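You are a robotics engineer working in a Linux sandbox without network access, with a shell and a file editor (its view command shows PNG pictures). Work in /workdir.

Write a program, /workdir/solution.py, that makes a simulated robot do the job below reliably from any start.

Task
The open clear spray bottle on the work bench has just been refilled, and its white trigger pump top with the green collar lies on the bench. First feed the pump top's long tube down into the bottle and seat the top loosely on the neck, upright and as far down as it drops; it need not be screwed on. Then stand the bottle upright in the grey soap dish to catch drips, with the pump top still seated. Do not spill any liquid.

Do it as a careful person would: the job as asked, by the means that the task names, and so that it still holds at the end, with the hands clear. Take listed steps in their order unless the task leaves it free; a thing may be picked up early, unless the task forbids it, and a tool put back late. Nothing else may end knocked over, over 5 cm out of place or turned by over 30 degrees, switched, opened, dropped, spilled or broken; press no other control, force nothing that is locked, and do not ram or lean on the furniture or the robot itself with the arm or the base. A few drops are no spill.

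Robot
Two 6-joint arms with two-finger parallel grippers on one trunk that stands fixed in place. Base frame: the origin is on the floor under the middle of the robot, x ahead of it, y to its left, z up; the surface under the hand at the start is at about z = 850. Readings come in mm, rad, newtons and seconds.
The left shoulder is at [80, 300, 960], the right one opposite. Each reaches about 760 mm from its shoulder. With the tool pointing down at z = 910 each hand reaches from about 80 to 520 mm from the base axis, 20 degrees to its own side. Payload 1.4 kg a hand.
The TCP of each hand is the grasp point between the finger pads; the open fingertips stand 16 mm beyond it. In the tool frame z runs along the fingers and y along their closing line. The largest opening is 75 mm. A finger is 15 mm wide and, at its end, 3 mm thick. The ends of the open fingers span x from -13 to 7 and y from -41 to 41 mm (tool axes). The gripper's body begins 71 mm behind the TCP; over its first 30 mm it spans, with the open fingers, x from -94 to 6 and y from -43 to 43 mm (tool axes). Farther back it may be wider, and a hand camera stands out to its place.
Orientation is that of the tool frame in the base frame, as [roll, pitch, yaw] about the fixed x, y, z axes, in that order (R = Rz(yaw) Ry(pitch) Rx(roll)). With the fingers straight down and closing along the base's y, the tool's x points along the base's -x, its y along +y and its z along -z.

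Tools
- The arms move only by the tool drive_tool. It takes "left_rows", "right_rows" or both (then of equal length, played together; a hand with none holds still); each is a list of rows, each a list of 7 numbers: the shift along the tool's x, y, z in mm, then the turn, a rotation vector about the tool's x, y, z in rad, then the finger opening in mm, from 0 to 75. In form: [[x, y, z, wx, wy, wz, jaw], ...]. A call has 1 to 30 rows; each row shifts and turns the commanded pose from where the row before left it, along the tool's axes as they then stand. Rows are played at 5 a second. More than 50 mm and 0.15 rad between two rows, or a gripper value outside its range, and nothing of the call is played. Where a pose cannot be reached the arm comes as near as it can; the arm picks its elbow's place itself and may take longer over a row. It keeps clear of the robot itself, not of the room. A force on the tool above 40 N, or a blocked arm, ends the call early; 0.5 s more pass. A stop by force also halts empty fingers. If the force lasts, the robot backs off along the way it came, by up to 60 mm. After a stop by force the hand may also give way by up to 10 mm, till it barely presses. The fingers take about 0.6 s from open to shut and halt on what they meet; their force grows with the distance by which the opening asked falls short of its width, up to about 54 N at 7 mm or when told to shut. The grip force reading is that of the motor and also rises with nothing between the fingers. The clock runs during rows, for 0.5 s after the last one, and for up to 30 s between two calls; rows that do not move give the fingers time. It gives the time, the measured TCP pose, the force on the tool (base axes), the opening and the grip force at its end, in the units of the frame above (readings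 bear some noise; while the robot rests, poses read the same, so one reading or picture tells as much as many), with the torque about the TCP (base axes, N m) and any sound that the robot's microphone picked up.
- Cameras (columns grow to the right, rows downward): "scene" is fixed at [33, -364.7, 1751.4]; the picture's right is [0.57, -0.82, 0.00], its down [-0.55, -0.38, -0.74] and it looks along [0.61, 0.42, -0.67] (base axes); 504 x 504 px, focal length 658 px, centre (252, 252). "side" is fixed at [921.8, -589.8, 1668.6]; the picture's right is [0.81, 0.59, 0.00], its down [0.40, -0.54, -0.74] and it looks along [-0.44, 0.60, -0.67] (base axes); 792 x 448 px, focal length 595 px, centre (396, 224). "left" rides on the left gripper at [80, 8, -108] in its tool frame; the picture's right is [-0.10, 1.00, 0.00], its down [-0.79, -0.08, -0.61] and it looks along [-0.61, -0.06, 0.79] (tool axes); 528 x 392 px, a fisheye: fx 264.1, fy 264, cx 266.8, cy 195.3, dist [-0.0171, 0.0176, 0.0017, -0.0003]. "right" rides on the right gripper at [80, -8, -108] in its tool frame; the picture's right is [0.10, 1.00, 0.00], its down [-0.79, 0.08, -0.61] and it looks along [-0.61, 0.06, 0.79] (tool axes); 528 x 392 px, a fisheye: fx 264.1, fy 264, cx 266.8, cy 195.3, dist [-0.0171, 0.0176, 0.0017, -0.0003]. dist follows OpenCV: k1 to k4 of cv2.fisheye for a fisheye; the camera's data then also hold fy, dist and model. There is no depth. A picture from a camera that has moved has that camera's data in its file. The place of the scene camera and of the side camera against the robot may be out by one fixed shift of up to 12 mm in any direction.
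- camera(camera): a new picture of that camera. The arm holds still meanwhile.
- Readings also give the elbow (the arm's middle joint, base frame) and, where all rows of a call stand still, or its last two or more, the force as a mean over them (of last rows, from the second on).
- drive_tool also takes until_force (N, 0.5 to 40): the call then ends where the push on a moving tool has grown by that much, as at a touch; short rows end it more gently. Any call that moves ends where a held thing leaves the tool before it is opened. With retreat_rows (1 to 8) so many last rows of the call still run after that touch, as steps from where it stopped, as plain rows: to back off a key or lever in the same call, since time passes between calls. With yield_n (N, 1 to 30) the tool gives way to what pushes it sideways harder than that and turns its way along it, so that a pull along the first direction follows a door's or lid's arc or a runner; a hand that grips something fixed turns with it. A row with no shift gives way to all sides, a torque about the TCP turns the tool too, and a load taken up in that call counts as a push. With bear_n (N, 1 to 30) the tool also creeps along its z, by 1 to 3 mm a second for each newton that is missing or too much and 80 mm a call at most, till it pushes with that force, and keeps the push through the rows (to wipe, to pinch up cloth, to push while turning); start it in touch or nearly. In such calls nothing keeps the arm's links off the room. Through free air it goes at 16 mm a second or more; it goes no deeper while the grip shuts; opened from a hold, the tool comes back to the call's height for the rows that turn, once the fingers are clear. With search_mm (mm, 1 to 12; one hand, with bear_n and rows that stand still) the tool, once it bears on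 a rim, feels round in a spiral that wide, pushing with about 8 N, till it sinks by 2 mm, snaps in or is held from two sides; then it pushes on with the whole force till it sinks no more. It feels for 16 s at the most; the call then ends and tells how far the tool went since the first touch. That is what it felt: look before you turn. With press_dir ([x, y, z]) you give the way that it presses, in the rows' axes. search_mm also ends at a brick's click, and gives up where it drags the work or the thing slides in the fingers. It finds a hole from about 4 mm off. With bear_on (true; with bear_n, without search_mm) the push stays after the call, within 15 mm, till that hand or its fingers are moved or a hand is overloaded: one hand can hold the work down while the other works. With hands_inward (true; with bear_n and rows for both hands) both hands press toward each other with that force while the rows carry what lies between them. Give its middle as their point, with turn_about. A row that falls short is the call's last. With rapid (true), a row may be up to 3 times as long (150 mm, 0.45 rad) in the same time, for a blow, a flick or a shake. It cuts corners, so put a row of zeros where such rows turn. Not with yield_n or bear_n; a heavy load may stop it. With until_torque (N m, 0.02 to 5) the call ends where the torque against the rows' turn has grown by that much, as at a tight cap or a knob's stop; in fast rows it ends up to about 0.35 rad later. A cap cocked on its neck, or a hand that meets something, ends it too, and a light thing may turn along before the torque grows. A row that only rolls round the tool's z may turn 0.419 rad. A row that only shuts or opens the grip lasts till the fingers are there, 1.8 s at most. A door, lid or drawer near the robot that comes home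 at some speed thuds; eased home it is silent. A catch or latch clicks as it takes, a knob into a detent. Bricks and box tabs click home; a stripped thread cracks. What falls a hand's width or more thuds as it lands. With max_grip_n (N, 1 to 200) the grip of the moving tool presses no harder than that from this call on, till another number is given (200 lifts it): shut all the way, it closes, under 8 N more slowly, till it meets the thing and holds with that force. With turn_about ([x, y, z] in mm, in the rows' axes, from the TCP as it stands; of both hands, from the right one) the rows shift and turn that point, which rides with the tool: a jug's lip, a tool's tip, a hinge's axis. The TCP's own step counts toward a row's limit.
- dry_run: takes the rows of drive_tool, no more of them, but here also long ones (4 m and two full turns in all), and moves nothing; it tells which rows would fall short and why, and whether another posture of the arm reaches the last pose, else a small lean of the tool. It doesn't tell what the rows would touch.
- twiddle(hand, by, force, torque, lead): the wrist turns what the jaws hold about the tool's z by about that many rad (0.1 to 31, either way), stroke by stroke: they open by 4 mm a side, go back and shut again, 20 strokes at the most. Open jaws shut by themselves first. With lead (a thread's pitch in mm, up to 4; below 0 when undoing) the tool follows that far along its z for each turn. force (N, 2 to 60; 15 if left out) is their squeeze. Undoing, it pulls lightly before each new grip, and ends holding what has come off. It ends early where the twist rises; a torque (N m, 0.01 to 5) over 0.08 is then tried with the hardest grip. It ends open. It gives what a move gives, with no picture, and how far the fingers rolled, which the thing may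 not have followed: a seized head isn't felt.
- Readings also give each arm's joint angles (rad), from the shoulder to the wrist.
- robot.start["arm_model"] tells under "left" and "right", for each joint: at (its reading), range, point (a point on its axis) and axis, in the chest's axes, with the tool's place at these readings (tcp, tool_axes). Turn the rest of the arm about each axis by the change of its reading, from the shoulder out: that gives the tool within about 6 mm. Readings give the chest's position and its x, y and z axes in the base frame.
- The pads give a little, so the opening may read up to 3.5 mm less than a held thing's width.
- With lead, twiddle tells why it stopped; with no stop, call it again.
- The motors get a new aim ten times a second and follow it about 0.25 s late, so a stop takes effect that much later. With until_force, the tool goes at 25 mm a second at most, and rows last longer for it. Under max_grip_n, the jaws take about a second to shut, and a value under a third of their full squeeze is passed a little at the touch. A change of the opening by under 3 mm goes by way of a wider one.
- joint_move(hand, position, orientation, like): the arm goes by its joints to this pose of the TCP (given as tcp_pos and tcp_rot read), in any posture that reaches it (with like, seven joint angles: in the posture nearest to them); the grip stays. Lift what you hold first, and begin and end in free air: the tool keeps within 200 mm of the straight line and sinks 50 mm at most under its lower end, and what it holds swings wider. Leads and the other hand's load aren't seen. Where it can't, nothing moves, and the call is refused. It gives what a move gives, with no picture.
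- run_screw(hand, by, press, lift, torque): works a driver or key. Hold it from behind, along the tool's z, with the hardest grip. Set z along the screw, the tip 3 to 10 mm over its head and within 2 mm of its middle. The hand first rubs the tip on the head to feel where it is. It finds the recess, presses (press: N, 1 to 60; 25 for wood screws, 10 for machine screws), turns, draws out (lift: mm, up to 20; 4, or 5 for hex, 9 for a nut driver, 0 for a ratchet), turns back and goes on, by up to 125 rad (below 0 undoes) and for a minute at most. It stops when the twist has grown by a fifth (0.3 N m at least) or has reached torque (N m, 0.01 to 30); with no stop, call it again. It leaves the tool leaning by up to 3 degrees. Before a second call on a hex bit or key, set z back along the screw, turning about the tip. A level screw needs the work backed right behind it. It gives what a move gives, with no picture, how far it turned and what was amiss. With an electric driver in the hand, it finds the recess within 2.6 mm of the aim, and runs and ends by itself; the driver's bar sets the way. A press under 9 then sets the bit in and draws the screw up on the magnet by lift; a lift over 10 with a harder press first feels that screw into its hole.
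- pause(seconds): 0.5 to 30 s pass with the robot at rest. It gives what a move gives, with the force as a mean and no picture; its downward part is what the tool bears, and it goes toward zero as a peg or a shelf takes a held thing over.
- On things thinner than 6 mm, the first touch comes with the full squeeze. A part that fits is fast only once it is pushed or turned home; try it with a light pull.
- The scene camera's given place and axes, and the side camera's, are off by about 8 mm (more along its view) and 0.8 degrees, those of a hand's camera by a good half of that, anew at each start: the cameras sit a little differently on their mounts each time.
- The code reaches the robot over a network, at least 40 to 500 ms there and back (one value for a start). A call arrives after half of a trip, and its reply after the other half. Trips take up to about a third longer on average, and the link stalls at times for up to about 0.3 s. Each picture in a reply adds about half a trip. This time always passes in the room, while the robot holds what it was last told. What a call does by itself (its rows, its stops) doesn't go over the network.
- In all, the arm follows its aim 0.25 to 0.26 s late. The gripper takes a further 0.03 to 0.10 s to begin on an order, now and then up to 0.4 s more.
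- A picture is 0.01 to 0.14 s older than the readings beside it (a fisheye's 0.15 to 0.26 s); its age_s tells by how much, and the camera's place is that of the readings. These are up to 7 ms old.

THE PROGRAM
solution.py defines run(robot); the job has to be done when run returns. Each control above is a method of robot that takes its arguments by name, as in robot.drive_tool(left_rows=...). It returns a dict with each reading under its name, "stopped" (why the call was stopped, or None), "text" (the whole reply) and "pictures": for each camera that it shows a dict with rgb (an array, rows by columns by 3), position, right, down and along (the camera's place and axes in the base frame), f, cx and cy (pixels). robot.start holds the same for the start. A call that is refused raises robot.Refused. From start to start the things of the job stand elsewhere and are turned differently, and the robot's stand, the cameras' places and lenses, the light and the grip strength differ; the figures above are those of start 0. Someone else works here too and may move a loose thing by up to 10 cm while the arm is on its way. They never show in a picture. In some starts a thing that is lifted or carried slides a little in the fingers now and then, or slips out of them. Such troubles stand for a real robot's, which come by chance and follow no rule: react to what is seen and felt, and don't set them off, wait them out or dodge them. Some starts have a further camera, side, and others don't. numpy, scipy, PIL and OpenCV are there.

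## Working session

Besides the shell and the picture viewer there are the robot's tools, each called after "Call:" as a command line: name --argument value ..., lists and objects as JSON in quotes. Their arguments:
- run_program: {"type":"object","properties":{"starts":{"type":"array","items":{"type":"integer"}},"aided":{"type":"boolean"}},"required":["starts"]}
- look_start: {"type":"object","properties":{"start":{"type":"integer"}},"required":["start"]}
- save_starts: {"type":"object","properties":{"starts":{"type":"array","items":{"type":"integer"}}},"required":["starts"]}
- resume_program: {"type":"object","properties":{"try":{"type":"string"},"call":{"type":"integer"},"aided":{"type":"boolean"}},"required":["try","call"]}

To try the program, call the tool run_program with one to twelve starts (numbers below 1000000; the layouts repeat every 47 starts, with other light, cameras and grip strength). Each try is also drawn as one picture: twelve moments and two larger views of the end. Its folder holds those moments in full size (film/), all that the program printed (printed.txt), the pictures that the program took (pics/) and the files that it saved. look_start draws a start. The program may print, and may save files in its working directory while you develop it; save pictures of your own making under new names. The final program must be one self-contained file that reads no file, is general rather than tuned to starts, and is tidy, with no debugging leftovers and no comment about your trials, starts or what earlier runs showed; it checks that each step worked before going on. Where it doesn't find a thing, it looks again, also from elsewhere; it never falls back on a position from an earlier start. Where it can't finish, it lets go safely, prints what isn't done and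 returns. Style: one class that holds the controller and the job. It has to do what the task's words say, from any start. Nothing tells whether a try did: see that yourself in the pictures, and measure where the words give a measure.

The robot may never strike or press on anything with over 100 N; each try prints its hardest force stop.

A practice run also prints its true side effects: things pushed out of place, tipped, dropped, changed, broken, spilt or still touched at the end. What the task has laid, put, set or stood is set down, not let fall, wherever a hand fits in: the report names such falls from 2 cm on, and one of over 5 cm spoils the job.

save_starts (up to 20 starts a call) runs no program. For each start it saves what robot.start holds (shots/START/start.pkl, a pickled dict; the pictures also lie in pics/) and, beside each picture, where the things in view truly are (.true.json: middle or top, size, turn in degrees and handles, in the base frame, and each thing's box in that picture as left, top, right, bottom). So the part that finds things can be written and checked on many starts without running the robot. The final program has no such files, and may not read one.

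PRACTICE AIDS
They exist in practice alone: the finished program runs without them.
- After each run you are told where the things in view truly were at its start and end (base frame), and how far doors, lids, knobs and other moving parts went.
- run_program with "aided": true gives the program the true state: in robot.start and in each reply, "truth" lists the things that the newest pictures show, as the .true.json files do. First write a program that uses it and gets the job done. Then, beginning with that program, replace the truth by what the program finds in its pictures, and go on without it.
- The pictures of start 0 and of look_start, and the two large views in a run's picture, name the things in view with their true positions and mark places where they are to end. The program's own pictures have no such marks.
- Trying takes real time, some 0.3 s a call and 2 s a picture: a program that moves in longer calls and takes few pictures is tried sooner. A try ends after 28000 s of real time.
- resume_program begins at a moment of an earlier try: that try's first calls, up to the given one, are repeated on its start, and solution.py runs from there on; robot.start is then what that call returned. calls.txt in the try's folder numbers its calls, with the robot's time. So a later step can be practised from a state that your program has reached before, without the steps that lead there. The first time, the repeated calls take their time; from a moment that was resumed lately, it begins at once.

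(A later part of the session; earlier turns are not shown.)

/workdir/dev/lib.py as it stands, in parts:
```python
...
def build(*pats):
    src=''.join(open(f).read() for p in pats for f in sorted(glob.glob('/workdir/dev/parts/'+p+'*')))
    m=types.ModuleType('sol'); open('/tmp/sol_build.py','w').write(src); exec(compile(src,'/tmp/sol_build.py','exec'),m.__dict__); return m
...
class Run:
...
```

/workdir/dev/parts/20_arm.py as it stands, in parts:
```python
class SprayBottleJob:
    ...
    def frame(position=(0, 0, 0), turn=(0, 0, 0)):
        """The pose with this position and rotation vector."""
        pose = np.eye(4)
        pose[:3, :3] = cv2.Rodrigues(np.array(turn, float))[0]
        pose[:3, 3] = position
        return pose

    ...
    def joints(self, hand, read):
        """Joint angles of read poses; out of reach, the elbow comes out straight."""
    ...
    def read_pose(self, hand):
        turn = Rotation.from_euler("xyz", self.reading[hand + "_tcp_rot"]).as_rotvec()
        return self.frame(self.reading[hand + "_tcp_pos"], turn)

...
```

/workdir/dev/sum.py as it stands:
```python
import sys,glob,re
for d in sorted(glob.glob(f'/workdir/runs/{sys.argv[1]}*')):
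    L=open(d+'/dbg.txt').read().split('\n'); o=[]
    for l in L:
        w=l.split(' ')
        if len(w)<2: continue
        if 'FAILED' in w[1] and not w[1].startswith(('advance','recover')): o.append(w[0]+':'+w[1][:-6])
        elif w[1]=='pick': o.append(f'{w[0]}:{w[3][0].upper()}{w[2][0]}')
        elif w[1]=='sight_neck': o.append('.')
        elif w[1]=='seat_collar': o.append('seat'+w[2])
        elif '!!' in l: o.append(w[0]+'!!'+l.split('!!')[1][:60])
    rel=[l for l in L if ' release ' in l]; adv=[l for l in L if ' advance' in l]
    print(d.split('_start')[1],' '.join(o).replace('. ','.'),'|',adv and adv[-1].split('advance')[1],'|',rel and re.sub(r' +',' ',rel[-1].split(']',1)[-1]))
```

Call:
run_program --starts '[74,235,1,2,3,5,6,9,11,12,13,14]' --aided true

```text
start 74: the program ran to its end; ended at 408 s after 309 calls; force stops 0; side effects: none; picture: runs/015_start74/film.png
truly, at the start (base frame, mm): spray head middle [511.0, -15.0, 877.0], turned -26.0 degrees; spray bottle middle [532.0, -254.0, 969.0], turned 29.0 degrees; soap dish middle [595.0, 87.0, 862.0], turned 103.0 degrees; left bench drawer middle [571.0, 257.0, 712.0], slid to 0.0 (shut 0.0, open 340.0); spray nozzle middle [500.0, -143.0, 859.0], turned to 90.0 degrees (shut 0.0, open 90.0); trigger middle [501.0, -108.0, 864.0], turned to -0.0 degrees (shut 0.0, open 19.0); scouring sponge middle [700.0, 300.0, 865.0]; middle bench drawer middle [571.0, -270.0, 712.0], slid to 0.0 (shut 0.0, open 340.0)
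truly, at the end (base frame, mm): spray head middle [596.0, 86.0, 1013.0], turned 116.0 degrees; spray bottle middle [596.0, 86.0, 978.0], turned 103.0 degrees; soap dish middle [595.0, 87.0, 862.0], turned 103.0 degrees; spray nozzle middle [576.0, 129.0, 1134.0], turned to 90.0 degrees (shut 0.0, open 90.0); trigger middle [582.0, 116.0, 1102.0], turned to -0.0 degrees (shut 0.0, open 19.0)
truly, parts that move: left bench drawer slides from 0 (shut) to 340 (open) mm: 0 at the start, 0 to 0 on the way, 0 at the end; spray nozzle turns from 0 (shut) to 90 (open) degrees: 90 at the start, 90 to 90 on the way, 90 at the end; trigger turns from 0 (shut) to 19 (open) degrees: -0 at the start, -0 to -0 on the way, -0 at the end; middle bench drawer slides from 0 (shut) to 340 (open) mm: 0 at the start, 0 to 0 on the way, 0 at the end; utility room light switch turns from -7 (shut) to 7 (open) degrees: 7 at the start, 7 to 7 on the way, 7 at the end; bathroom light switch turns from -7 (shut) to 7 (open) degrees: 7 at the start, 7 to 7 on the way, 7 at the end

start 235: the program ran to its end; ended at 408 s after 247 calls; force stops 0; side effects: none; picture: runs/015_start235/film.png
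truly, at the start (base frame, mm): spray head middle [512.0, -205.0, 883.0], turned -91.0 degrees; spray bottle middle [735.0, -159.0, 969.0], turned -121.0 degrees; soap dish middle [735.0, 2.0, 862.0], turned 143.0 degrees; trigger middle [511.0, -298.0, 868.0], turned to -0.0 degrees (shut 0.0, open 19.0); spray nozzle middle [511.0, -332.0, 859.0], turned to 90.0 degrees (shut 0.0, open 90.0); middle bench drawer middle [571.0, -270.0, 712.0], slid to 0.0 (shut 0.0, open 340.0); left bench drawer middle [571.0, 257.0, 712.0], slid to 0.0 (shut 0.0, open 340.0); scouring sponge middle [700.0, 300.0, 865.0]; measuring jug middle [754.0, -520.0, 922.0], turned -120.0 degrees
truly, at the end (base frame, mm): spray head middle [739.0, 5.0, 1013.0], turned 93.0 degrees; spray bottle middle [739.0, 5.0, 978.0], turned -37.0 degrees; soap dish middle [735.0, 2.0, 862.0], turned 143.0 degrees; utility room light switch middle [113.0, 533.0, 1203.0], turned to 7.0 degrees (shut -7.0, open 7.0); bathroom light switch middle [86.0, 533.0, 1203.0], turned to 7.0 degrees (shut -7.0, open 7.0)
truly, parts that move: trigger turns from 0 (shut) to 19 (open) degrees: -0 at the start, -0 to -0 on the way, -0 at the end; spray nozzle turns from 0 (shut) to 90 (open) degrees: 90 at the start, 90 to 90 on the way, 90 at the end; middle bench drawer slides from 0 (shut) to 340 (open) mm: 0 at the start, 0 to 0 on the way, 0 at the end; left bench drawer slides from 0 (shut) to 340 (open) mm: 0 at the start, 0 to 0 on the way, 0 at the end; utility room light switch turns from -7 (shut) to 7 (open) degrees: 7 at the start, 7 to 7 on the way, 7 at the end; bathroom light switch turns from -7 (shut) to 7 (open) degrees: 7 at the start, 7 to 7 on the way, 7 at the end; shower gel bottle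 flip lid turns from 0 (shut) to 150 (open) degrees: -0 at the start, -0 to -0 on the way, -0 at the end; junior shampoo bottle flip lid turns from 0 (shut) to 150 (open) degrees: -0 at the start, -0 to -0 on the way, -0 at the end

start 1: the program ran to its end; ended at 230 s after 169 calls; force stops 0; side effects: none; picture: runs/015_start1/film.png
truly, at the start (base frame, mm): spray head middle [442.0, -155.0, 883.0], turned -91.0 degrees; spray bottle middle [642.0, -220.0, 969.0], turned -152.0 degrees; soap dish middle [664.0, 85.0, 862.0], turned -161.0 degrees; spray nozzle middle [441.0, -282.0, 859.0], turned to 90.0 degrees (shut 0.0, open 90.0); trigger middle [441.0, -248.0, 868.0], turned to -0.0 degrees (shut 0.0, open 19.0); left bench drawer middle [521.0, 307.0, 712.0], slid to 0.0 (shut 0.0, open 340.0); scouring sponge middle [650.0, 350.0, 865.0]; middle bench drawer middle [521.0, -220.0, 712.0], slid to 0.0 (shut 0.0, open 340.0); bar of soap middle [810.0, 310.0, 865.0], turned -75.0 degrees; measuring jug middle [684.0, -470.0, 922.0], turned -120.0 degrees; nail brush middle [810.0, 450.0, 867.0], turned -70.0 degrees
truly, at the end (base frame, mm): spray head middle [665.0, 90.0, 1013.0], turned -14.0 degrees; spray bottle middle [664.0, 90.0, 978.0], turned -160.0 degrees; soap dish middle [664.0, 85.0, 862.0], turned -161.0 degrees; scouring sponge middle [650.0, 350.0, 865.0]; measuring jug middle [684.0, -470.0, 922.0], turned -120.0 degrees
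truly, parts that move: spray nozzle turns from 0 (shut) to 90 (open) degrees: 90 at the start, 90 to 90 on the way, 90 at the end; trigger turns from 0 (shut) to 19 (open) degrees: -0 at the start, -0 to -0 on the way, -0 at the end; left bench drawer slides from 0 (shut) to 340 (open) mm: 0 at the start, 0 to 0 on the way, 0 at the end; middle bench drawer slides from 0 (shut) to 340 (open) mm: 0 at the start, 0 to 0 on the way, 0 at the end; utility room light switch turns from -7 (shut) to 7 (open) degrees: 7 at the start, 7 to 7 on the way, 7 at the end; bathroom light switch turns from -7 (shut) to 7 (open) degrees: 7 at the start, 7 to 7 on the way, 7 at the end; shower gel bottle flip lid turns from 0 (shut) to 150 (open) degrees: -0 at the start, -0 to -0 on the way, -0 at the end; soap dispenser pump slides from 0 (shut) to 13 (open) mm: -0 at the start, -0 to -0 on the way, -0 at the end

start 2: the program ran to its end; ended at 244 s after 179 calls; force stops 0; side effects: none; picture: runs/015_start2/film.png
truly, at the start (base frame, mm): spray head middle [437.0, -155.0, 883.0], turned -91.0 degrees; spray bottle middle [649.0, -130.0, 969.0], turned 81.0 degrees; soap dish middle [606.0, 39.0, 862.0], turned -76.0 degrees; spray nozzle middle [436.0, -282.0, 859.0], turned to 90.0 degrees (shut 0.0, open 90.0); trigger middle [436.0, -248.0, 868.0], turned to -0.0 degrees (shut 0.0, open 19.0); left bench drawer middle [521.0, 307.0, 712.0], slid to 0.0 (shut 0.0, open 340.0); scouring sponge middle [650.0, 350.0, 865.0]; middle bench drawer middle [521.0, -220.0, 712.0], slid to 0.0 (shut 0.0, open 340.0); measuring jug middle [679.0, -470.0, 922.0], turned -120.0 degrees; bar of soap middle [810.0, 310.0, 865.0], turned -75.0 degrees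; nail brush middle [810.0, 450.0, 867.0], turned -70.0 degrees
truly, at the end (base frame, mm): spray head middle [611.0, 40.0, 1013.0], turned 34.0 degrees; spray bottle middle [611.0, 40.0, 978.0], turned 110.0 degrees; soap dish middle [606.0, 39.0, 862.0], turned -76.0 degrees; scouring sponge middle [650.0, 350.0, 865.0]; measuring jug middle [679.0, -470.0, 922.0], turned -120.0 degrees; trigger middle [639.0, 59.0, 1102.0], turned to -0.0 degrees (shut 0.0, open 19.0); spray nozzle middle [651.0, 67.0, 1134.0], turned to 90.0 degrees (shut 0.0, open 90.0)
truly, parts that move: spray nozzle turns from 0 (shut) to 90 (open) degrees: 90 at the start, 90 to 90 on the way, 90 at the end; trigger turns from 0 (shut) to 19 (open) degrees: -0 at the start, -0 to -0 on the way, -0 at the end; left bench drawer slides from 0 (shut) to 340 (open) mm: 0 at the start, 0 to 0 on the way, 0 at the end; middle bench drawer slides from 0 (shut) to 340 (open) mm: 0 at the start, 0 to 0 on the way, 0 at the end; utility room light switch turns from -7 (shut) to 7 (open) degrees: 7 at the start, 7 to 7 on the way, 7 at the end; bathroom light switch turns from -7 (shut) to 7 (open) degrees: 7 at the start, 7 to 7 on the way, 7 at the end; shower gel bottle flip lid turns from 0 (shut) to 150 (open) degrees: -0 at the start, -0 to -0 on the way, -0 at the end

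start 3: the program ran to its end; ended at 355 s after 242 calls; force stops 0; side effects: spray bench/cap on the floor; picture: runs/015_start3/film.png
truly, at the start (base frame, mm): spray head middle [487.0, -55.0, 883.0], turned -91.0 degrees; spray bottle middle [625.0, -91.0, 969.0], turned -170.0 degrees; soap dish middle [633.0, 68.0, 862.0], turned -22.0 degrees; spray nozzle middle [486.0, -182.0, 859.0], turned to 90.0 degrees (shut 0.0, open 90.0); trigger middle [486.0, -148.0, 868.0], turned to -0.0 degrees (shut 0.0, open 19.0); left bench drawer middle [621.0, 407.0, 712.0], slid to 0.0 (shut 0.0, open 340.0); middle bench drawer middle [621.0, -120.0, 712.0], slid to 0.0 (shut 0.0, open 340.0); measuring jug middle [728.0, -370.0, 922.0], turned -120.0 degrees; scouring sponge middle [750.0, 450.0, 865.0]; bottle brush middle [613.0, -700.0, 882.0], turned -88.0 degrees; right bench drawer middle [621.0, -647.0, 712.0], slid to 0.0 (shut 0.0, open 340.0)
truly, at the end (base frame, mm): spray head middle [339.0, -33.0, 27.0], turned 13.0 degrees; spray bottle middle [625.0, -91.0, 969.0], turned -170.0 degrees; soap dish middle [633.0, 68.0, 862.0], turned -22.0 degrees
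truly, parts that move: spray nozzle turns from 0 (shut) to 90 (open) degrees: 90 at the start, 90 to 90 on the way, 90 at the end; trigger turns from 0 (shut) to 19 (open) degrees: -0 at the start, -0 to -0 on the way, -0 at the end; left bench drawer slides from 0 (shut) to 340 (open) mm: 0 at the start, 0 to 0 on the way, 0 at the end; middle bench drawer slides from 0 (shut) to 340 (open) mm: 0 at the start, 0 to 0 on the way, 0 at the end; right bench drawer slides from 0 (shut) to 340 (open) mm: 0 at the start, 0 to 0 on the way, 0 at the end; utility room light switch turns from -7 (shut) to 7 (open) degrees: 7 at the start, 7 to 7 on the way, 7 at the end; bathroom light switch turns from -7 (shut) to 7 (open) degrees: 7 at the start, 7 to 7 on the way, 7 at the end
advance: the bottle, the dish and the top are not all to be seen
advance: the bottle, the dish and the top are not all to be seen
advance: the bottle, the dish and the top are not all to be seen
advance: the bottle, the dish and the top are not all to be seen
advance: the bottle, the dish and the top are not all to be seen
Not done: the bottle is not seen standing in the dish with its top seated.

start 5: the program ran to its end; ended at 222 s after 173 calls; force stops 0; side effects: none; picture: runs/015_start5/film.png
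truly, at the start (base frame, mm): spray head middle [515.0, -155.0, 883.0], turned -91.0 degrees; spray bottle middle [591.0, -196.0, 969.0], turned -71.0 degrees; soap dish middle [570.0, 83.0, 862.0], turned 108.0 degrees; spray nozzle middle [514.0, -282.0, 859.0], turned to 90.0 degrees (shut 0.0, open 90.0); trigger middle [514.0, -248.0, 868.0], turned to -0.0 degrees (shut 0.0, open 19.0); left bench drawer middle [571.0, 307.0, 712.0], slid to 0.0 (shut 0.0, open 340.0); middle bench drawer middle [571.0, -220.0, 712.0], slid to 0.0 (shut 0.0, open 340.0); scouring sponge middle [700.0, 350.0, 865.0]; measuring jug middle [756.0, -470.0, 922.0], turned -120.0 degrees
truly, at the end (base frame, mm): spray head middle [568.0, 87.0, 1013.0], turned 0.0 degrees; spray bottle middle [568.0, 87.0, 978.0], turned -74.0 degrees; soap dish middle [570.0, 83.0, 862.0], turned 108.0 degrees; trigger middle [601.0, 88.0, 1102.0], turned to -0.0 degrees (shut 0.0, open 19.0); spray nozzle middle [616.0, 88.0, 1134.0], turned to 90.0 degrees (shut 0.0, open 90.0)
truly, parts that move: spray nozzle turns from 0 (shut) to 90 (open) degrees: 90 at the start, 90 to 90 on the way, 90 at the end; trigger turns from 0 (shut) to 19 (open) degrees: -0 at the start, -0 to -0 on the way, -0 at the end; left bench drawer slides from 0 (shut) to 340 (open) mm: 0 at the start, 0 to 0 on the way, 0 at the end; middle bench drawer slides from 0 (shut) to 340 (open) mm: 0 at the start, 0 to 0 on the way, 0 at the end; utility room light switch turns from -7 (shut) to 7 (open) degrees: 7 at the start, 7 to 7 on the way, 7 at the end; bathroom light switch turns from -7 (shut) to 7 (open) degrees: 7 at the start, 7 to 7 on the way, 7 at the end

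start 6: the program ran to its end; ended at 874 s after 685 calls; force stops 0; side effects: none; picture: runs/015_start6/film.png
truly, at the start (base frame, mm): spray head middle [499.0, -56.0, 883.0], turned -91.0 degrees; spray bottle middle [584.0, -107.0, 969.0], turned -132.0 degrees; soap dish middle [625.0, 131.0, 862.0], turned -9.0 degrees; spray nozzle middle [498.0, -183.0, 859.0], turned to 90.0 degrees (shut 0.0, open 90.0); trigger middle [498.0, -149.0, 868.0], turned to -0.0 degrees (shut 0.0, open 19.0); left bench drawer middle [521.0, 307.0, 712.0], slid to 0.0 (shut 0.0, open 340.0); middle bench drawer middle [521.0, -220.0, 712.0], slid to 0.0 (shut 0.0, open 340.0); scouring sponge middle [650.0, 350.0, 865.0]; measuring jug middle [740.0, -372.0, 922.0], turned -120.0 degrees; bar of soap middle [810.0, 310.0, 865.0], turned -75.0 degrees; nail brush middle [810.0, 450.0, 867.0], turned -70.0 degrees; bottle brush middle [625.0, -701.0, 882.0], turned -88.0 degrees
truly, at the end (base frame, mm): spray head middle [408.0, -125.0, 877.0], turned 118.0 degrees; spray bottle middle [471.0, 59.0, 969.0], turned -166.0 degrees; soap dish middle [625.0, 131.0, 862.0], turned -9.0 degrees; scouring sponge middle [650.0, 350.0, 865.0]; trigger middle [470.0, -54.0, 864.0], turned to -0.0 degrees (shut 0.0, open 19.0)
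truly, parts that move: spray nozzle turns from 0 (shut) to 90 (open) degrees: 90 at the start, 90 to 90 on the way, 90 at the end; trigger turns from 0 (shut) to 19 (open) degrees: -0 at the start, -0 to -0 on the way, -0 at the end; left bench drawer slides from 0 (shut) to 340 (open) mm: 0 at the start, 0 to 0 on the way, 0 at the end; middle bench drawer slides from 0 (shut) to 340 (open) mm: 0 at the start, 0 to 0 on the way, 0 at the end; utility room light switch turns from -7 (shut) to 7 (open) degrees: 7 at the start, 7 to 7 on the way, 7 at the end; bathroom light switch turns from -7 (shut) to 7 (open) degrees: 7 at the start, 7 to 7 on the way, 7 at the end
advance: the bottle has slipped from the fingers
Not done: the bottle is not seen standing in the dish with its top seated.

start 9: the program ran to its end; ended at 464 s after 332 calls; force stops 0; side effects: none; picture: runs/015_start9/film.png
truly, at the start (base frame, mm): spray head middle [463.0, -55.0, 883.0], turned -91.0 degrees; spray bottle middle [677.0, -113.0, 969.0], turned -21.0 degrees; soap dish middle [580.0, 87.0, 862.0], turned 143.0 degrees; spray nozzle middle [462.0, -182.0, 859.0], turned to 90.0 degrees (shut 0.0, open 90.0); trigger middle [462.0, -148.0, 868.0], turned to -0.0 degrees (shut 0.0, open 19.0); left bench drawer middle [621.0, 407.0, 712.0], slid to 0.0 (shut 0.0, open 340.0); measuring jug middle [705.0, -370.0, 922.0], turned -120.0 degrees; middle bench drawer middle [621.0, -120.0, 712.0], slid to 0.0 (shut 0.0, open 340.0); scouring sponge middle [750.0, 450.0, 865.0]; bottle brush middle [589.0, -700.0, 882.0], turned -88.0 degrees; right bench drawer middle [621.0, -647.0, 712.0], slid to 0.0 (shut 0.0, open 340.0)
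truly, at the end (base frame, mm): spray head middle [690.0, -90.0, 1003.0], turned 25.0 degrees; spray bottle middle [690.0, -90.0, 969.0], turned -13.0 degrees; soap dish middle [580.0, 87.0, 862.0], turned 143.0 degrees; utility room light switch middle [163.0, 683.0, 1203.0], turned to 7.0 degrees (shut -7.0, open 7.0); bathroom light switch middle [136.0, 683.0, 1203.0], turned to 7.0 degrees (shut -7.0, open 7.0); measuring jug middle [705.0, -370.0, 922.0], turned -120.0 degrees
truly, parts that move: spray nozzle turns from 0 (shut) to 90 (open) degrees: 90 at the start, 90 to 90 on the way, 90 at the end; trigger turns from 0 (shut) to 19 (open) degrees: -0 at the start, -0 to -0 on the way, -0 at the end; left bench drawer slides from 0 (shut) to 340 (open) mm: 0 at the start, 0 to 0 on the way, 0 at the end; middle bench drawer slides from 0 (shut) to 340 (open) mm: 0 at the start, 0 to 0 on the way, 0 at the end; right bench drawer slides from 0 (shut) to 340 (open) mm: 0 at the start, 0 to 0 on the way, 0 at the end; utility room light switch turns from -7 (shut) to 7 (open) degrees: 7 at the start, 7 to 7 on the way, 7 at the end; bathroom light switch turns from -7 (shut) to 7 (open) degrees: 7 at the start, 7 to 7 on the way, 7 at the end
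advance: a move was stopped: stopped in row 4 (right hand): the arm was blocked; the commanded pose is now the measured one
recover: a move was stopped: stopped in row 3 (right hand): the arm was blocked; the commanded pose is now the measured one
advance: a move was stopped: stopped in row 2 (right hand): the arm was blocked; the commanded pose is now the measured one
advance: the bottle does not come down in the dish
advance: a move was stopped: stopped in row 4 (right hand): the arm was blocked; the commanded pose is now the measured one
advance: a move was stopped: stopped in row 4 (right hand): the arm was blocked; the commanded pose is now the measured one
recover: a move was stopped: stopped in row 7 (right hand): the arm was blocked; the commanded pose is now the measured one
Not done: the bottle is not seen standing in the dish with its top seated.
lower: a move was stopped: stopped in row 2 (right hand): the arm was blocked; the commanded pose is now the measured one

start 11: the program ran to its end; ended at 323 s after 217 calls; force stops 0; side effects: none; picture: runs/015_start11/film.png
truly, at the start (base frame, mm): spray head middle [496.0, -155.0, 883.0], turned -91.0 degrees; spray bottle middle [749.0, -145.0, 969.0], turned -168.0 degrees; soap dish middle [567.0, 117.0, 862.0], turned 152.0 degrees; spray nozzle middle [495.0, -282.0, 859.0], turned to 90.0 degrees (shut 0.0, open 90.0); trigger middle [495.0, -248.0, 868.0], turned to -0.0 degrees (shut 0.0, open 19.0); left bench drawer middle [621.0, 307.0, 712.0], slid to 0.0 (shut 0.0, open 340.0); scouring sponge middle [750.0, 350.0, 865.0]; middle bench drawer middle [621.0, -220.0, 712.0], slid to 0.0 (shut 0.0, open 340.0)
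truly, at the end (base frame, mm): spray head middle [569.0, 122.0, 1013.0], turned -33.0 degrees; spray bottle middle [568.0, 122.0, 978.0], turned 148.0 degrees; soap dish middle [567.0, 117.0, 862.0], turned 152.0 degrees; trigger middle [596.0, 104.0, 1102.0], turned to -0.0 degrees (shut 0.0, open 19.0); spray nozzle middle [609.0, 96.0, 1134.0], turned to 90.0 degrees (shut 0.0, open 90.0)
truly, parts that move: spray nozzle turns from 0 (shut) to 90 (open) degrees: 90 at the start, 90 to 90 on the way, 90 at the end; trigger turns from 0 (shut) to 19 (open) degrees: -0 at the start, -0 to -0 on the way, -0 at the end; left bench drawer slides from 0 (shut) to 340 (open) mm: 0 at the start, 0 to 0 on the way, 0 at the end; middle bench drawer slides from 0 (shut) to 340 (open) mm: 0 at the start, 0 to 0 on the way, 0 at the end; utility room light switch turns from -7 (shut) to 7 (open) degrees: 7 at the start, 7 to 7 on the way, 7 at the end; bathroom light switch turns from -7 (shut) to 7 (open) degrees: 7 at the start, 7 to 7 on the way, 7 at the end

start 12: the program ran to its end; ended at 489 s after 385 calls; force stops 0; side effects: none; picture: runs/015_start12/film.png
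truly, at the start (base frame, mm): spray head middle [549.0, -46.0, 883.0], turned -91.0 degrees; spray bottle middle [736.0, -121.0, 969.0], turned 79.0 degrees; soap dish middle [747.0, 166.0, 862.0], turned -82.0 degrees; spray nozzle middle [548.0, -173.0, 859.0], turned to 90.0 degrees (shut 0.0, open 90.0); trigger middle [548.0, -139.0, 868.0], turned to -0.0 degrees (shut 0.0, open 19.0); left bench drawer middle [571.0, 307.0, 712.0], slid to 0.0 (shut 0.0, open 340.0); middle bench drawer middle [571.0, -220.0, 712.0], slid to 0.0 (shut 0.0, open 340.0); scouring sponge middle [700.0, 350.0, 865.0]; measuring jug middle [790.0, -362.0, 922.0], turned -120.0 degrees
truly, at the end (base frame, mm): spray head middle [508.0, -29.0, 1003.0], turned 16.0 degrees; spray bottle middle [507.0, -29.0, 969.0], turned 83.0 degrees; soap dish middle [747.0, 166.0, 862.0], turned -82.0 degrees; trigger middle [539.0, -20.0, 1093.0], turned to -0.0 degrees (shut 0.0, open 19.0); spray nozzle middle [553.0, -16.0, 1124.0], turned to 90.0 degrees (shut 0.0, open 90.0)
truly, parts that move: spray nozzle turns from 0 (shut) to 90 (open) degrees: 90 at the start, 90 to 90 on the way, 90 at the end; trigger turns from 0 (shut) to 19 (open) degrees: -0 at the start, -0 to -0 on the way, -0 at the end; left bench drawer slides from 0 (shut) to 340 (open) mm: 0 at the start, 0 to 0 on the way, 0 at the end; middle bench drawer slides from 0 (shut) to 340 (open) mm: 0 at the start, 0 to 0 on the way, 0 at the end; utility room light switch turns from -7 (shut) to 7 (open) degrees: 7 at the start, 7 to 7 on the way, 7 at the end; bathroom light switch turns from -7 (shut) to 7 (open) degrees: 7 at the start, 7 to 7 on the way, 7 at the end; soap dispenser pump slides from 0 (shut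) to 13 (open) mm: -0 at the start, -0 to -0 on the way, -0 at the end
advance: the top has turned in the fingers
advance: a move was stopped: stopped in row 4 (left hand): the arm was blocked; the commanded pose is now the measured one
advance: a move was stopped: stopped in row 7 (left hand): the arm was blocked; the commanded pose is now the measured one
recover: a move was stopped: stopped in row 7 (left hand): the arm was blocked; the commanded pose is now the measured one
advance: a move was stopped: stopped in row 2 (left hand): the arm was blocked; the commanded pose is now the measured one
recover: a move was stopped: stopped in row 2 (left hand): the arm was blocked; the commanded pose is now the measured one
advance: a move was stopped: stopped in row 7 (left hand): the arm was blocked; the commanded pose is now the measured one
advance: the dish is not seen where it was
recover: the bottle has slipped from the fingers
Not done: the bottle is not seen standing in the dish with its top seated.

start 13: the program ran to its end; ended at 260 s after 172 calls; force stops 0; side effects: none; picture: runs/015_start13/film.png
truly, at the start (base frame, mm): spray head middle [482.0, -155.0, 883.0], turned -91.0 degrees; spray bottle middle [613.0, -195.0, 969.0], turned 153.0 degrees; soap dish middle [582.0, 97.0, 862.0], turned 173.0 degrees; spray nozzle middle [481.0, -282.0, 859.0], turned to 90.0 degrees (shut 0.0, open 90.0); left bench drawer middle [571.0, 307.0, 712.0], slid to 0.0 (shut 0.0, open 340.0); scouring sponge middle [700.0, 350.0, 865.0]; middle bench drawer middle [571.0, -220.0, 712.0], slid to 0.0 (shut 0.0, open 340.0)
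truly, at the end (base frame, mm): spray head middle [584.0, 99.0, 1013.0], turned 24.0 degrees; spray bottle middle [584.0, 98.0, 978.0], turned 171.0 degrees; soap dish middle [582.0, 97.0, 862.0], turned 173.0 degrees; trigger middle [614.0, 112.0, 1102.0], turned to -0.0 degrees (shut 0.0, open 19.0); spray nozzle middle [628.0, 118.0, 1134.0], turned to 90.0 degrees (shut 0.0, open 90.0)
truly, parts that move: spray nozzle turns from 0 (shut) to 90 (open) degrees: 90 at the start, 90 to 90 on the way, 90 at the end; left bench drawer slides from 0 (shut) to 340 (open) mm: 0 at the start, 0 to 0 on the way, 0 at the end; middle bench drawer slides from 0 (shut) to 340 (open) mm: 0 at the start, 0 to 0 on the way, 0 at the end; trigger turns from 0 (shut) to 19 (open) degrees: -0 at the start, -0 to -0 on the way, -0 at the end; utility room light switch turns from -7 (shut) to 7 (open) degrees: 7 at the start, 7 to 7 on the way, 7 at the end; bathroom light switch turns from -7 (shut) to 7 (open) degrees: 7 at the start, 7 to 7 on the way, 7 at the end

start 14: the program ran to its end; ended at 267 s after 210 calls; force stops 0; side effects: none; picture: runs/015_start14/film.png
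truly, at the start (base frame, mm): spray head middle [460.0, -105.0, 883.0], turned -91.0 degrees; spray bottle middle [704.0, -111.0, 969.0], turned -80.0 degrees; soap dish middle [547.0, 207.0, 862.0], turned 71.0 degrees; trigger middle [459.0, -198.0, 868.0], turned to -0.0 degrees (shut 0.0, open 19.0); left bench drawer middle [571.0, 357.0, 712.0], slid to 0.0 (shut 0.0, open 340.0); middle bench drawer middle [571.0, -170.0, 712.0], slid to 0.0 (shut 0.0, open 340.0); scouring sponge middle [700.0, 400.0, 865.0]; measuring jug middle [702.0, -420.0, 922.0], turned -120.0 degrees
truly, at the end (base frame, mm): spray head middle [555.0, 210.0, 1013.0], turned -13.0 degrees; spray bottle middle [554.0, 210.0, 978.0], turned -103.0 degrees; soap dish middle [547.0, 207.0, 862.0], turned 71.0 degrees; trigger middle [587.0, 202.0, 1102.0], turned to -0.0 degrees (shut 0.0, open 19.0); spray nozzle middle [601.0, 199.0, 1134.0], turned to 90.0 degrees (shut 0.0, open 90.0); measuring jug middle [702.0, -420.0, 922.0], turned -120.0 degrees
truly, parts that move: trigger turns from 0 (shut) to 19 (open) degrees: -0 at the start, -0 to -0 on the way, -0 at the end; left bench drawer slides from 0 (shut) to 340 (open) mm: 0 at the start, 0 to 0 on the way, 0 at the end; middle bench drawer slides from 0 (shut) to 340 (open) mm: 0 at the start, 0 to 0 on the way, 0 at the end; spray nozzle turns from 0 (shut) to 90 (open) degrees: 90 at the start, 90 to 90 on the way, 90 at the end; utility room light switch turns from -7 (shut) to 7 (open) degrees: 7 at the start, 7 to 7 on the way, 7 at the end; bathroom light switch turns from -7 (shut) to 7 (open) degrees: 7 at the start, 7 to 7 on the way, 7 at the end; shower gel bottle flip lid turns from 0 (shut) to 150 (open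) degrees: -0 at the start, -0 to -0 on the way, -0 at the end
```

```bash
cd /workdir/dev; python sum.py 015
```

```text
1 56:Rt ..seat222.2 129:Rb |  True t=222.5 |  tilt 0 in dish [-1.6 -4.7 9. ] 1
11 55:Rb 106:Rt ..seat220.8 175:Rb |  True t=315.0 |  tilt 0 top-b [ 0.9 -0. 234. ] tilt 0 in dish [ 1.5 -4.9 9. ] -4
12 56:Rb 117:Rt ...seat224.8 226:Lb 234!! stopped in row 4 (left hand): the arm was blocked; the comm 234:settle! 234:lift! 234:carry_bottle! 284:Lb 300!! stopped in row 7 (left hand): the arm was blocked; the comm 300:lift! 300:carry_bottle! 302!! stopped in row 7 (left hand): the arm was blocked; the comm 302:lift! 302:carry_bottle! 305!! stopped in row 2 (left hand): the arm was blocked; the comm 305:settle! 305:lift! 305:carry_bottle! 308!! stopped in row 2 (left hand): the arm was blocked; the comm 308:settle! 308:lift! 308:carry_bottle! 310!! stopped in row 7 (left hand): the arm was blocked; the comm 310:lift! 310:carry_bottle! 331!! None ['left hand out of reach, approached as far as the arm 362:Lb 367:confirm! 367:carry_bottle! 375:check_hold! 375:carry_bottle! | !FAILED FAILED t=457.6 |  tilt 0 top-b [ 0.7 -0.2 233. ] tilt 0
13 55:Rt ..seat222.9 130:Rb |  True t=252.7 |  tilt 0 in dish [-1.9 -1.2 9. ] -2
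14 62:Rt ...seat202.3 ...seat218.8 169:Rb |  True t=260.2 |  tilt 0 in dish [ 5.1 -5.6 9. ] -174
2 55:Rt ..seat221.6 134:Rb |  True t=236.4 |  tilt 0 in dish [0.2 5.1 9. ] -174
235 53:Rt ..seat206.1 .seat205.3 ..seat222.1 158:Rb 207:Rb |  True t=399.1 |  tilt 0 top-b [ 0.2 0.3 234.1] tilt 0 in dish [-1.4 -4.8 9. ] 180
3 60:Rt 75!! None ['heard: thud, thud'] | !FAILED FAILED t=347.4 |  tilt 0
5 61:Rt ..seat219.2 134:Rb |  True t=215.3 |  tilt 0 in dish [4.4 0.7 9. ] 178
6 54:Lb 99:Rt 138:Lb 179:Lb 218:Lb 230:check_hold! 230:carry_bottle! 260:Lb 297:Lb 336:Lb 375:Lb 417:Lb 459:Lb 500:Rt 541:Lb 583:Lb 625:Lb 667:Lb |  False t=867.2 |  tilt 0 top-b [ 6.8 -146.9 18.1] tilt 96
74 56:Rb 117:Rt 153:Lb 196:Rt ..seat224.1 271:Rb |  True t=400.8 |  tilt 0 top-b [ -0. 0.1 234. ] tilt 0 in dish [-1.2 -0.7 9. ] -0
9 61:Rt .seat220.2 134:Rb 137!! stopped in row 4 (right hand): the arm was blocked; the com 137:settle! 137:lift! 137:carry_bottle! 140!! stopped in row 3 (right hand): the arm was blocked; the com 140:settle! 140:lift! 140:carry_bottle! 143!! stopped in row 2 (right hand): the arm was blocked; the com 143:settle! 143:lift! 143:carry_bottle! 187:Rb 266:Rb 269!! stopped in row 4 (right hand): the arm was blocked; the com 269:settle! 269:lift! 269:carry_bottle! 320:Rb 323!! stopped in row 4 (right hand): the arm was blocked; the com 323:settle! 323:lift! 323:carry_bottle! 325!! stopped in row 7 (right hand): the arm was blocked; the com 325:lift! 325:carry_bottle! 327!! stopped in row 2 (right hand): the arm was blocked; the com 327:settle! 327:lower! | !FAILED FAILED t=444.0 |  tilt 0
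```

```bash
cd /workdir/dev; cat t22.py; awk '$1>=118 && $1<=146' ../runs/015_start9/dbg.txt | cut -c1-170; python t22.py ../runs/015_start9 131 146 right; awk '$1>=225 && $1<=236' ../runs/015_start12/dbg.txt | cut -c1-170;  python t22.py ../runs/015_start12 225 236 left
```

```text
from lib import *
import sys
S=build('1','2','3','4')
p=glob.glob(f'/workdir/runs/{sys.argv[1]}/*.pkl')[0]; D=pickle.load(open(p,'rb')); L=D['log'] if isinstance(D,dict) else D
h=sys.argv[4] if len(sys.argv)>4 else 'right'
for i in range(int(sys.argv[2]),int(sys.argv[3])):
    n,k,o=L[i]; t=o.get('truth') or {}
    if isinstance(t,list): t={a['name']:a for a in t}
    if h+'_tcp_pos' not in o: continue
    b=t.get('spray bottle',{}); s=t.get('spray head',{})
    print(i,o['clock'],len(k.get(h+'_rows',[])),o[h+'_tcp_pos'],o[h+'_finger_gap'],o[h+'_grip_force'],'F',o[h+'_force'],'B',b.get('centre'),b.get('tilt'),'T',s.get('centre'),s.get('tilt'))
121 locate_top True [ 676.8 -112.7 1081.2] err 0.0 -0.2 -1.7 / -3 2 4 depth 220.2 q 0.60 0.62 0.61 0.59 0.68 0.70 0.63 0.64 0.60 0.61 0.61 0.64 0.69 0.70
121 map_clutter (np.float64(400.0), 422)
125 confirm bottle err 1.2 0.1 -2.9 / 2 moved 2.2 q 0.70 0.70
129 confirm bottle err 1.4 -0.2 -2.8 / 4 moved 1.6 q 0.65 0.66
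132 confirm bottle err 2.0 -0.6 -3.0 / 3 moved 2.1 q 0.56 0.54
134 pick bottle right gap 40.8 [171.6   0.2  -6. ] [ -0.2   0.2 144. ] err 3.0 0.4 -3.0 / 3
137    !! stopped in row 4 (right hand): the arm was blocked; the commanded pose is now the measured one ['stopped in row 4 (right hand): the arm was blocked; the command
137 settle!FAILED [ -2.9  -0.3 -19.8] 3.2
137 lift!FAILED 15.0 err -2.9 -0.6 0.7 / 3
137 carry_bottle!FAILED err -2.9 -0.6 0.7 / 3 TRUE bottle [ 671. -115.  849.] tilt 2 top-b [  4.9   1.6 235.2] tilt 2
137 advance!FAILED FAILED t=182.9
140    !! stopped in row 3 (right hand): the arm was blocked; the commanded pose is now the measured one ['stopped in row 3 (right hand): the arm was blocked; the command
140 settle!FAILED [ -3.8   0.  -20.8] 3.7
140 lift!FAILED 15.0 err -4.2 -0.8 2.4 / 3
140 carry_bottle!FAILED err -4.2 -0.8 2.4 / 3 TRUE bottle [ 668. -116.  854.] tilt 4 top-b [  7.6   2.3 236.6] tilt 3
140 recover!FAILED False
143    !! stopped in row 2 (right hand): the arm was blocked; the commanded pose is now the measured one ['stopped in row 2 (right hand): the arm was blocked; the command
143 settle!FAILED [ -2.8  -0.9 -18.8] 3.5
143 lift!FAILED 15.0 err -4.2 -0.8 1.7 / 3
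143 carry_bottle!FAILED err -4.2 -0.8 1.7 / 3 TRUE bottle [ 668. -116.  860.] tilt 4 top-b [  7.6   2.5 235.8] tilt 3
143 advance!FAILED FAILED t=195.6
145 lift 15.0 err 3.0 1.0 0.5 / 3
133 173.1 2 [670.7, -112.5, 1043.9] 75.0 0.0 F [-8.6, -3.2, 0.4] B [676.0, -113.0, 969.0] 0 T [677.0, -112.0, 1003.0] 0
134 176.4 2 [671.0, -112.4, 1044.1] 40.8 16.3 F [-4.1, -1.0, 0.7] B [675.0, -114.0, 969.0] 0 T [676.0, -114.0, 1004.0] 0
135 178.7 0 [671.0, -112.3, 1044.1] 40.8 17.0 F [-3.7, -0.8, 0.7] B [675.0, -114.0, 969.0] 0 T [676.0, -114.0, 1004.0] 0
136 181.0 8 [671.2, -112.0, 1048.1] 40.8 16.7 F [0.5, -0.4, -1.6] B [676.0, -113.0, 970.0] 1 T [676.0, -114.0, 1005.0] 1
137 182.9 4 [669.3, -112.0, 1046.1] 40.7 15.7 F [-0.7, -0.1, -0.5] B [671.0, -115.0, 970.0] 2 T [673.0, -114.0, 1005.0] 2
138 185.5 0 [669.3, -112.0, 1046.1] 40.7 16.3 F [-0.8, -0.3, -0.7] B [671.0, -115.0, 970.0] 2 T [673.0, -114.0, 1005.0] 2
139 187.6 7 [670.8, -112.2, 1058.1] 40.7 16.7 F [1.2, 0.1, -3.2] B [675.0, -114.0, 980.0] 0 T [675.0, -114.0, 1015.0] 0
140 189.4 3 [668.2, -111.8, 1052.4] 40.7 16.7 F [-0.8, 0.2, -0.4] B [668.0, -116.0, 977.0] 4 T [671.0, -115.0, 1011.0] 4
141 191.9 0 [668.1, -111.8, 1052.1] 40.7 16.6 F [0.7, 0.1, -0.8] B [668.0, -116.0, 976.0] 4 T [671.0, -115.0, 1010.0] 4
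142 194.0 7 [669.9, -111.5, 1067.8] 40.7 16.8 F [0.9, -1.1, -3.1] B [674.0, -114.0, 990.0] 0 T [675.0, -114.0, 1024.0] 0
143 195.6 2 [668.3, -112.0, 1057.7] 40.7 16.6 F [-0.2, -0.3, -0.3] B [668.0, -116.0, 982.0] 4 T [671.0, -115.0, 1016.0] 4
144 198.2 0 [668.3, -112.0, 1057.3] 40.7 16.8 F [0.4, 0.3, -0.9] B [668.0, -116.0, 982.0] 4 T [671.0, -115.0, 1016.0] 4
145 200.2 7 [669.9, -111.5, 1074.6] 40.7 16.2 F [2.3, -0.2, -2.7] B [675.0, -114.0, 997.0] 0 T [675.0, -114.0, 1031.0] 0
226 pick bottle left gap 43.3 [171.5   0.5  -6.3] [  0.2  -0.1 114.1] err 0.3 -0.1 1.2 / -2
229 lift 15.0 err 2.2 -1.3 3.6 / -2
231 check_hold [169.2  -0.4  -1.9] [ -2.4  -0.9 112.7] err 5.6 -4.2 4.9 / -3  q 0.50 0.46 0.36
231 confirm dish err 0.9 -0.4 -1.3 / -4 moved 5.2 q 0.79 0.77
234    !! stopped in row 4 (left hand): the arm was blocked; the commanded pose is now the measured one ['stopped in row 4 (left hand): the arm was blocked; the commanded
234 settle!FAILED [ -3.4   0.7 -22.7] 3.8
234 lift!FAILED 42.0 err -4.0 4.3 7.2 / -2
234 carry_bottle!FAILED err -4.0 4.3 7.2 / -2 TRUE bottle [640. 112. 865.] tilt 6 top-b [ 10.6  -4.4 237. ] tilt 6
234 advance!FAILED FAILED t=274.4
236 lift 15.0 err 2.4 2.5 6.4 / -3
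225 257.6 2 [466.0, -2.9, 1042.2] 74.9 0.1 F [2.0, -2.5, -1.1] B [472.0, 3.0, 969.0] 0 T [473.0, 3.0, 1003.0] 0
226 260.8 2 [466.0, -2.8, 1042.6] 43.3 16.0 F [2.8, -2.0, -0.5] B [472.0, 2.0, 969.0] 0 T [472.0, 2.0, 1003.0] 0
227 263.8 0 [465.9, -2.8, 1042.6] 43.3 15.9 F [1.3, -1.3, -0.6] B [472.0, 2.0, 969.0] 0 T [472.0, 2.0, 1003.0] 0
228 265.3 5 [466.5, -2.2, 1043.9] 43.3 15.7 F [1.2, -0.6, -2.8] B [472.0, 2.0, 969.0] 0 T [472.0, 2.0, 1003.0] 0
229 266.5 3 [466.2, -2.9, 1056.2] 43.3 15.7 F [0.6, -1.1, -5.8] B [472.0, 1.0, 981.0] 1 T [472.0, 2.0, 1015.0] 1
232 271.3 19 [643.4, 107.9, 1058.7] 43.3 15.5 F [-5.7, 2.6, -2.5] B [646.0, 110.0, 985.0] 2 T [647.0, 109.0, 1020.0] 2
233 272.5 3 [643.6, 108.2, 1060.8] 43.3 15.4 F [2.4, -1.9, -2.8] B [647.0, 110.0, 986.0] 2 T [648.0, 109.0, 1021.0] 2
234 274.4 4 [641.2, 108.6, 1060.9] 43.3 14.8 F [-0.3, 0.4, -1.3] B [640.0, 112.0, 988.0] 6 T [644.0, 111.0, 1023.0] 6
235 276.6 0 [641.1, 108.6, 1060.6] 43.3 15.4 F [0.2, -0.1, -0.6] B [640.0, 112.0, 988.0] 6 T [644.0, 111.0, 1022.0] 6
```

```bash
cd /workdir/dev; cat > t29.py <<'EOF'
# command minus reading, call by call
from lib import *
import sys
S=build('1','2','3','4'); np.set_printoptions(suppress=True,precision=1,linewidth=200)
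def track(name,h):
    R=Run(S,name); j=R.j; j.reading=R.log[0][2]; C=j.read_pose(h)
    for i,(n,k,o) in enumerate(R.log):
        if h+'_rows' not in k: continue
        rows=k[h+'_rows']; P0=j.read_pose(h); C0=C
        if o['stopped']: rows=rows[:int(o['stopped'].split('row ')[1].split()[0])]
        for r in rows: C=C@j.frame(r[:3],r[3:6])
        j.reading=o; P=j.read_pose(h)
        yield i,j,o,len(rows),C0,C,P0,P
        if o['stopped'] or 'out of reach' in o['text']: C=P
if __name__=='__main__':
    h=sys.argv[4]
    for i,j,o,n,C0,C,P0,P in track(sys.argv[1],h):
        if int(sys.argv[2])<=i<=int(sys.argv[3]): print(i,n,'STOP' if o['stopped'] else '','cmd-P0',(C-P0)[:3,3],'moved',(P-P0)[:3,3],'lag',np.degrees(j.joints(h,C)-j.joints(h,P if not o['stopped'] else P0)),'q',np.degrees(j.joints(h,P))[1:4])
EOF
python t29.py 015_start9 127 147 right; python t29.py 015_start12 226 236 left;  python t29.py 015_start12 295 305 left
```

```text
127 2  cmd-P0 [ 1.8  2.1 -8.8] moved [ 1.   1.1 -1.7] lag [-0.   0.7 -0.   0.1  0.4 -0.1] q [ 27.6  92.1 -34.3]
130 5  cmd-P0 [34.5 10.  -6.6] moved [31.8 10.1 -1.2] lag [-0.3  0.8 -0.7  0.6  0.7 -0.1] q [ 34.1  81.9 -30.6]
133 2  cmd-P0 [ 4.2 -2.1 -5.2] moved [ 1.5 -1.5  0.5] lag [-0.   0.8 -0.7  0.6 -0.4 -0.1] q [ 34.3  81.5 -30.3]
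134 2  cmd-P0 [ 2.7 -0.6 -5.7] moved [0.3 0.1 0.2] lag [ 0.   0.8 -0.5  0.3 -0.5 -0.3] q [ 34.3  81.3 -30. ]
136 8  cmd-P0 [ 0.5  0.2 39.2] moved [0.2 0.4 4. ] lag [-0.  -1.2 -0.8 -3.7  0.   0.1] q [ 34.1  81.2 -30.4]
137 4 STOP cmd-P0 [-1.2 -0.6 64.2] moved [-1.9  0.  -2. ] lag [-0.  -3.4 -3.2 -0.2  0.   0.1] q [ 33.1  80.1 -25. ]
139 7  cmd-P0 [ 1.2  0.3 39.1] moved [ 1.5 -0.2 12. ] lag [ 0.  -1.2 -0.9 -1.5  0.   0.1] q [ 33.   80.  -27.5]
140 3 STOP cmd-P0 [-1.6  0.1 52.4] moved [-2.6  0.4 -5.7] lag [ 0.  -3.  -3.1  1.5  0.   0.1] q [ 32.1  79.  -21.9]
142 7  cmd-P0 [ 1.2  0.4 38.7] moved [ 1.7  0.3 15.4] lag [ 0.  -1.2 -1.  -0.6  0.   0.1] q [ 32.   79.  -25.3]
143 2 STOP cmd-P0 [-1.4 -0.2 41.2] moved [ -1.6  -0.5 -10.1] lag [ 0.  -2.4 -2.5  1.2  0.   0.1] q [ 31.7  78.3 -20.8]
145 7  cmd-P0 [ 1.2  0.3 38.7] moved [ 1.6  0.5 16.9] lag [-0.  -1.1 -1.1 -0.2  0.1  0.2] q [ 31.5  78.4 -24.6]
226 2  cmd-P0 [-1.5  1.5  5.2] moved [0.  0.1 0.4] lag [ 0.2 -0.8  0.3 -0.1 -0.5 -0.1] q [  9.5 116.8 -39.9]
228 5  cmd-P0 [ 1.3 -1.4 32.2] moved [0.5 0.6 1.3] lag [-0.1 -1.  -0.9 -3.6 -0.1 -0.1] q [  9.5 116.8 -40.3]
229 3  cmd-P0 [ 0.2 -1.5 52.1] moved [-0.3 -0.7 12.3] lag [-0.  -1.9 -1.7 -2.4 -0.   0.1] q [  8.  115.6 -38.1]
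232 19  cmd-P0 [181.4 107.2  31. ] moved [177.2 110.8   2.5] lag [-0.2 -0.1 -1.9 -2.7  0.   0.1] q [ 27.3  86.2 -25.4]
233 3  cmd-P0 [ 1.  -0.3 38. ] moved [0.2 0.3 2.1] lag [-0.  -1.1 -0.9 -3.9  0.  -0. ] q [ 27.2  86.1 -25.5]
234 4 STOP cmd-P0 [-1.1 -0.  68.2] moved [-2.4  0.4  0.1] lag [-0.  -3.6 -4.3  1.1  0.  -0. ] q [ 26.   83.9 -18.4]
236 7  cmd-P0 [ 1.9 -0.6 37.4] moved [ 2.2  0.  13.1] lag [-0.1 -1.1 -0.9 -1.2 -0.  -0.1] q [ 25.9  83.9 -21.2]
295 4  cmd-P0 [-3.6  0.9 56.4] moved [-0.2 -0.3 30.7] lag [ 0.  -1.7 -1.2  0.4 -0.1 -0.7] q [ 27.2  81.7 -31.8]
296 2  cmd-P0 [-3.1  1.6 17.5] moved [ 0.1 -0.9 -4.7] lag [ 0.2 -1.7 -0.7  0.3 -0.1 -0.8] q [ 27.3  81.5 -30.6]
299 13  cmd-P0 [88.2 59.2  6.8] moved [87.9 59.9  1.8] lag [ 0.   0.  -0.3 -0.6 -0.3 -0. ] q [ 41.7  57.  -19.3]
300 7 STOP cmd-P0 [-4.6  0.8 40.8] moved [  0.5  -1.1 -11.2] lag [ 0.  -1.4 -1.  -3.9 -0.1 -0.1] q [ 42.1  57.1 -17.9]
302 7 STOP cmd-P0 [-3.6  0.5 40.4] moved [ -0.6  -0.3 -10.9] lag [ 0.  -1.4 -1.  -3.8 -0.3 -0. ] q [ 42.2  58.1 -17.7]
304 7  cmd-P0 [-2.7  0.4 40.3] moved [ 0.2  0.5 11.4] lag [-0.1 -1.3 -1.2 -1.  -0.1 -0.1] q [ 42.2  58.3 -20.6]
305 2 STOP cmd-P0 [-3.8  0.1 39.1] moved [  0.   -0.8 -16.3] lag [-0.1 -1.7 -2.3  0.2 -0.1 -0.1] q [ 42.4  58.3 -17.4]
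```

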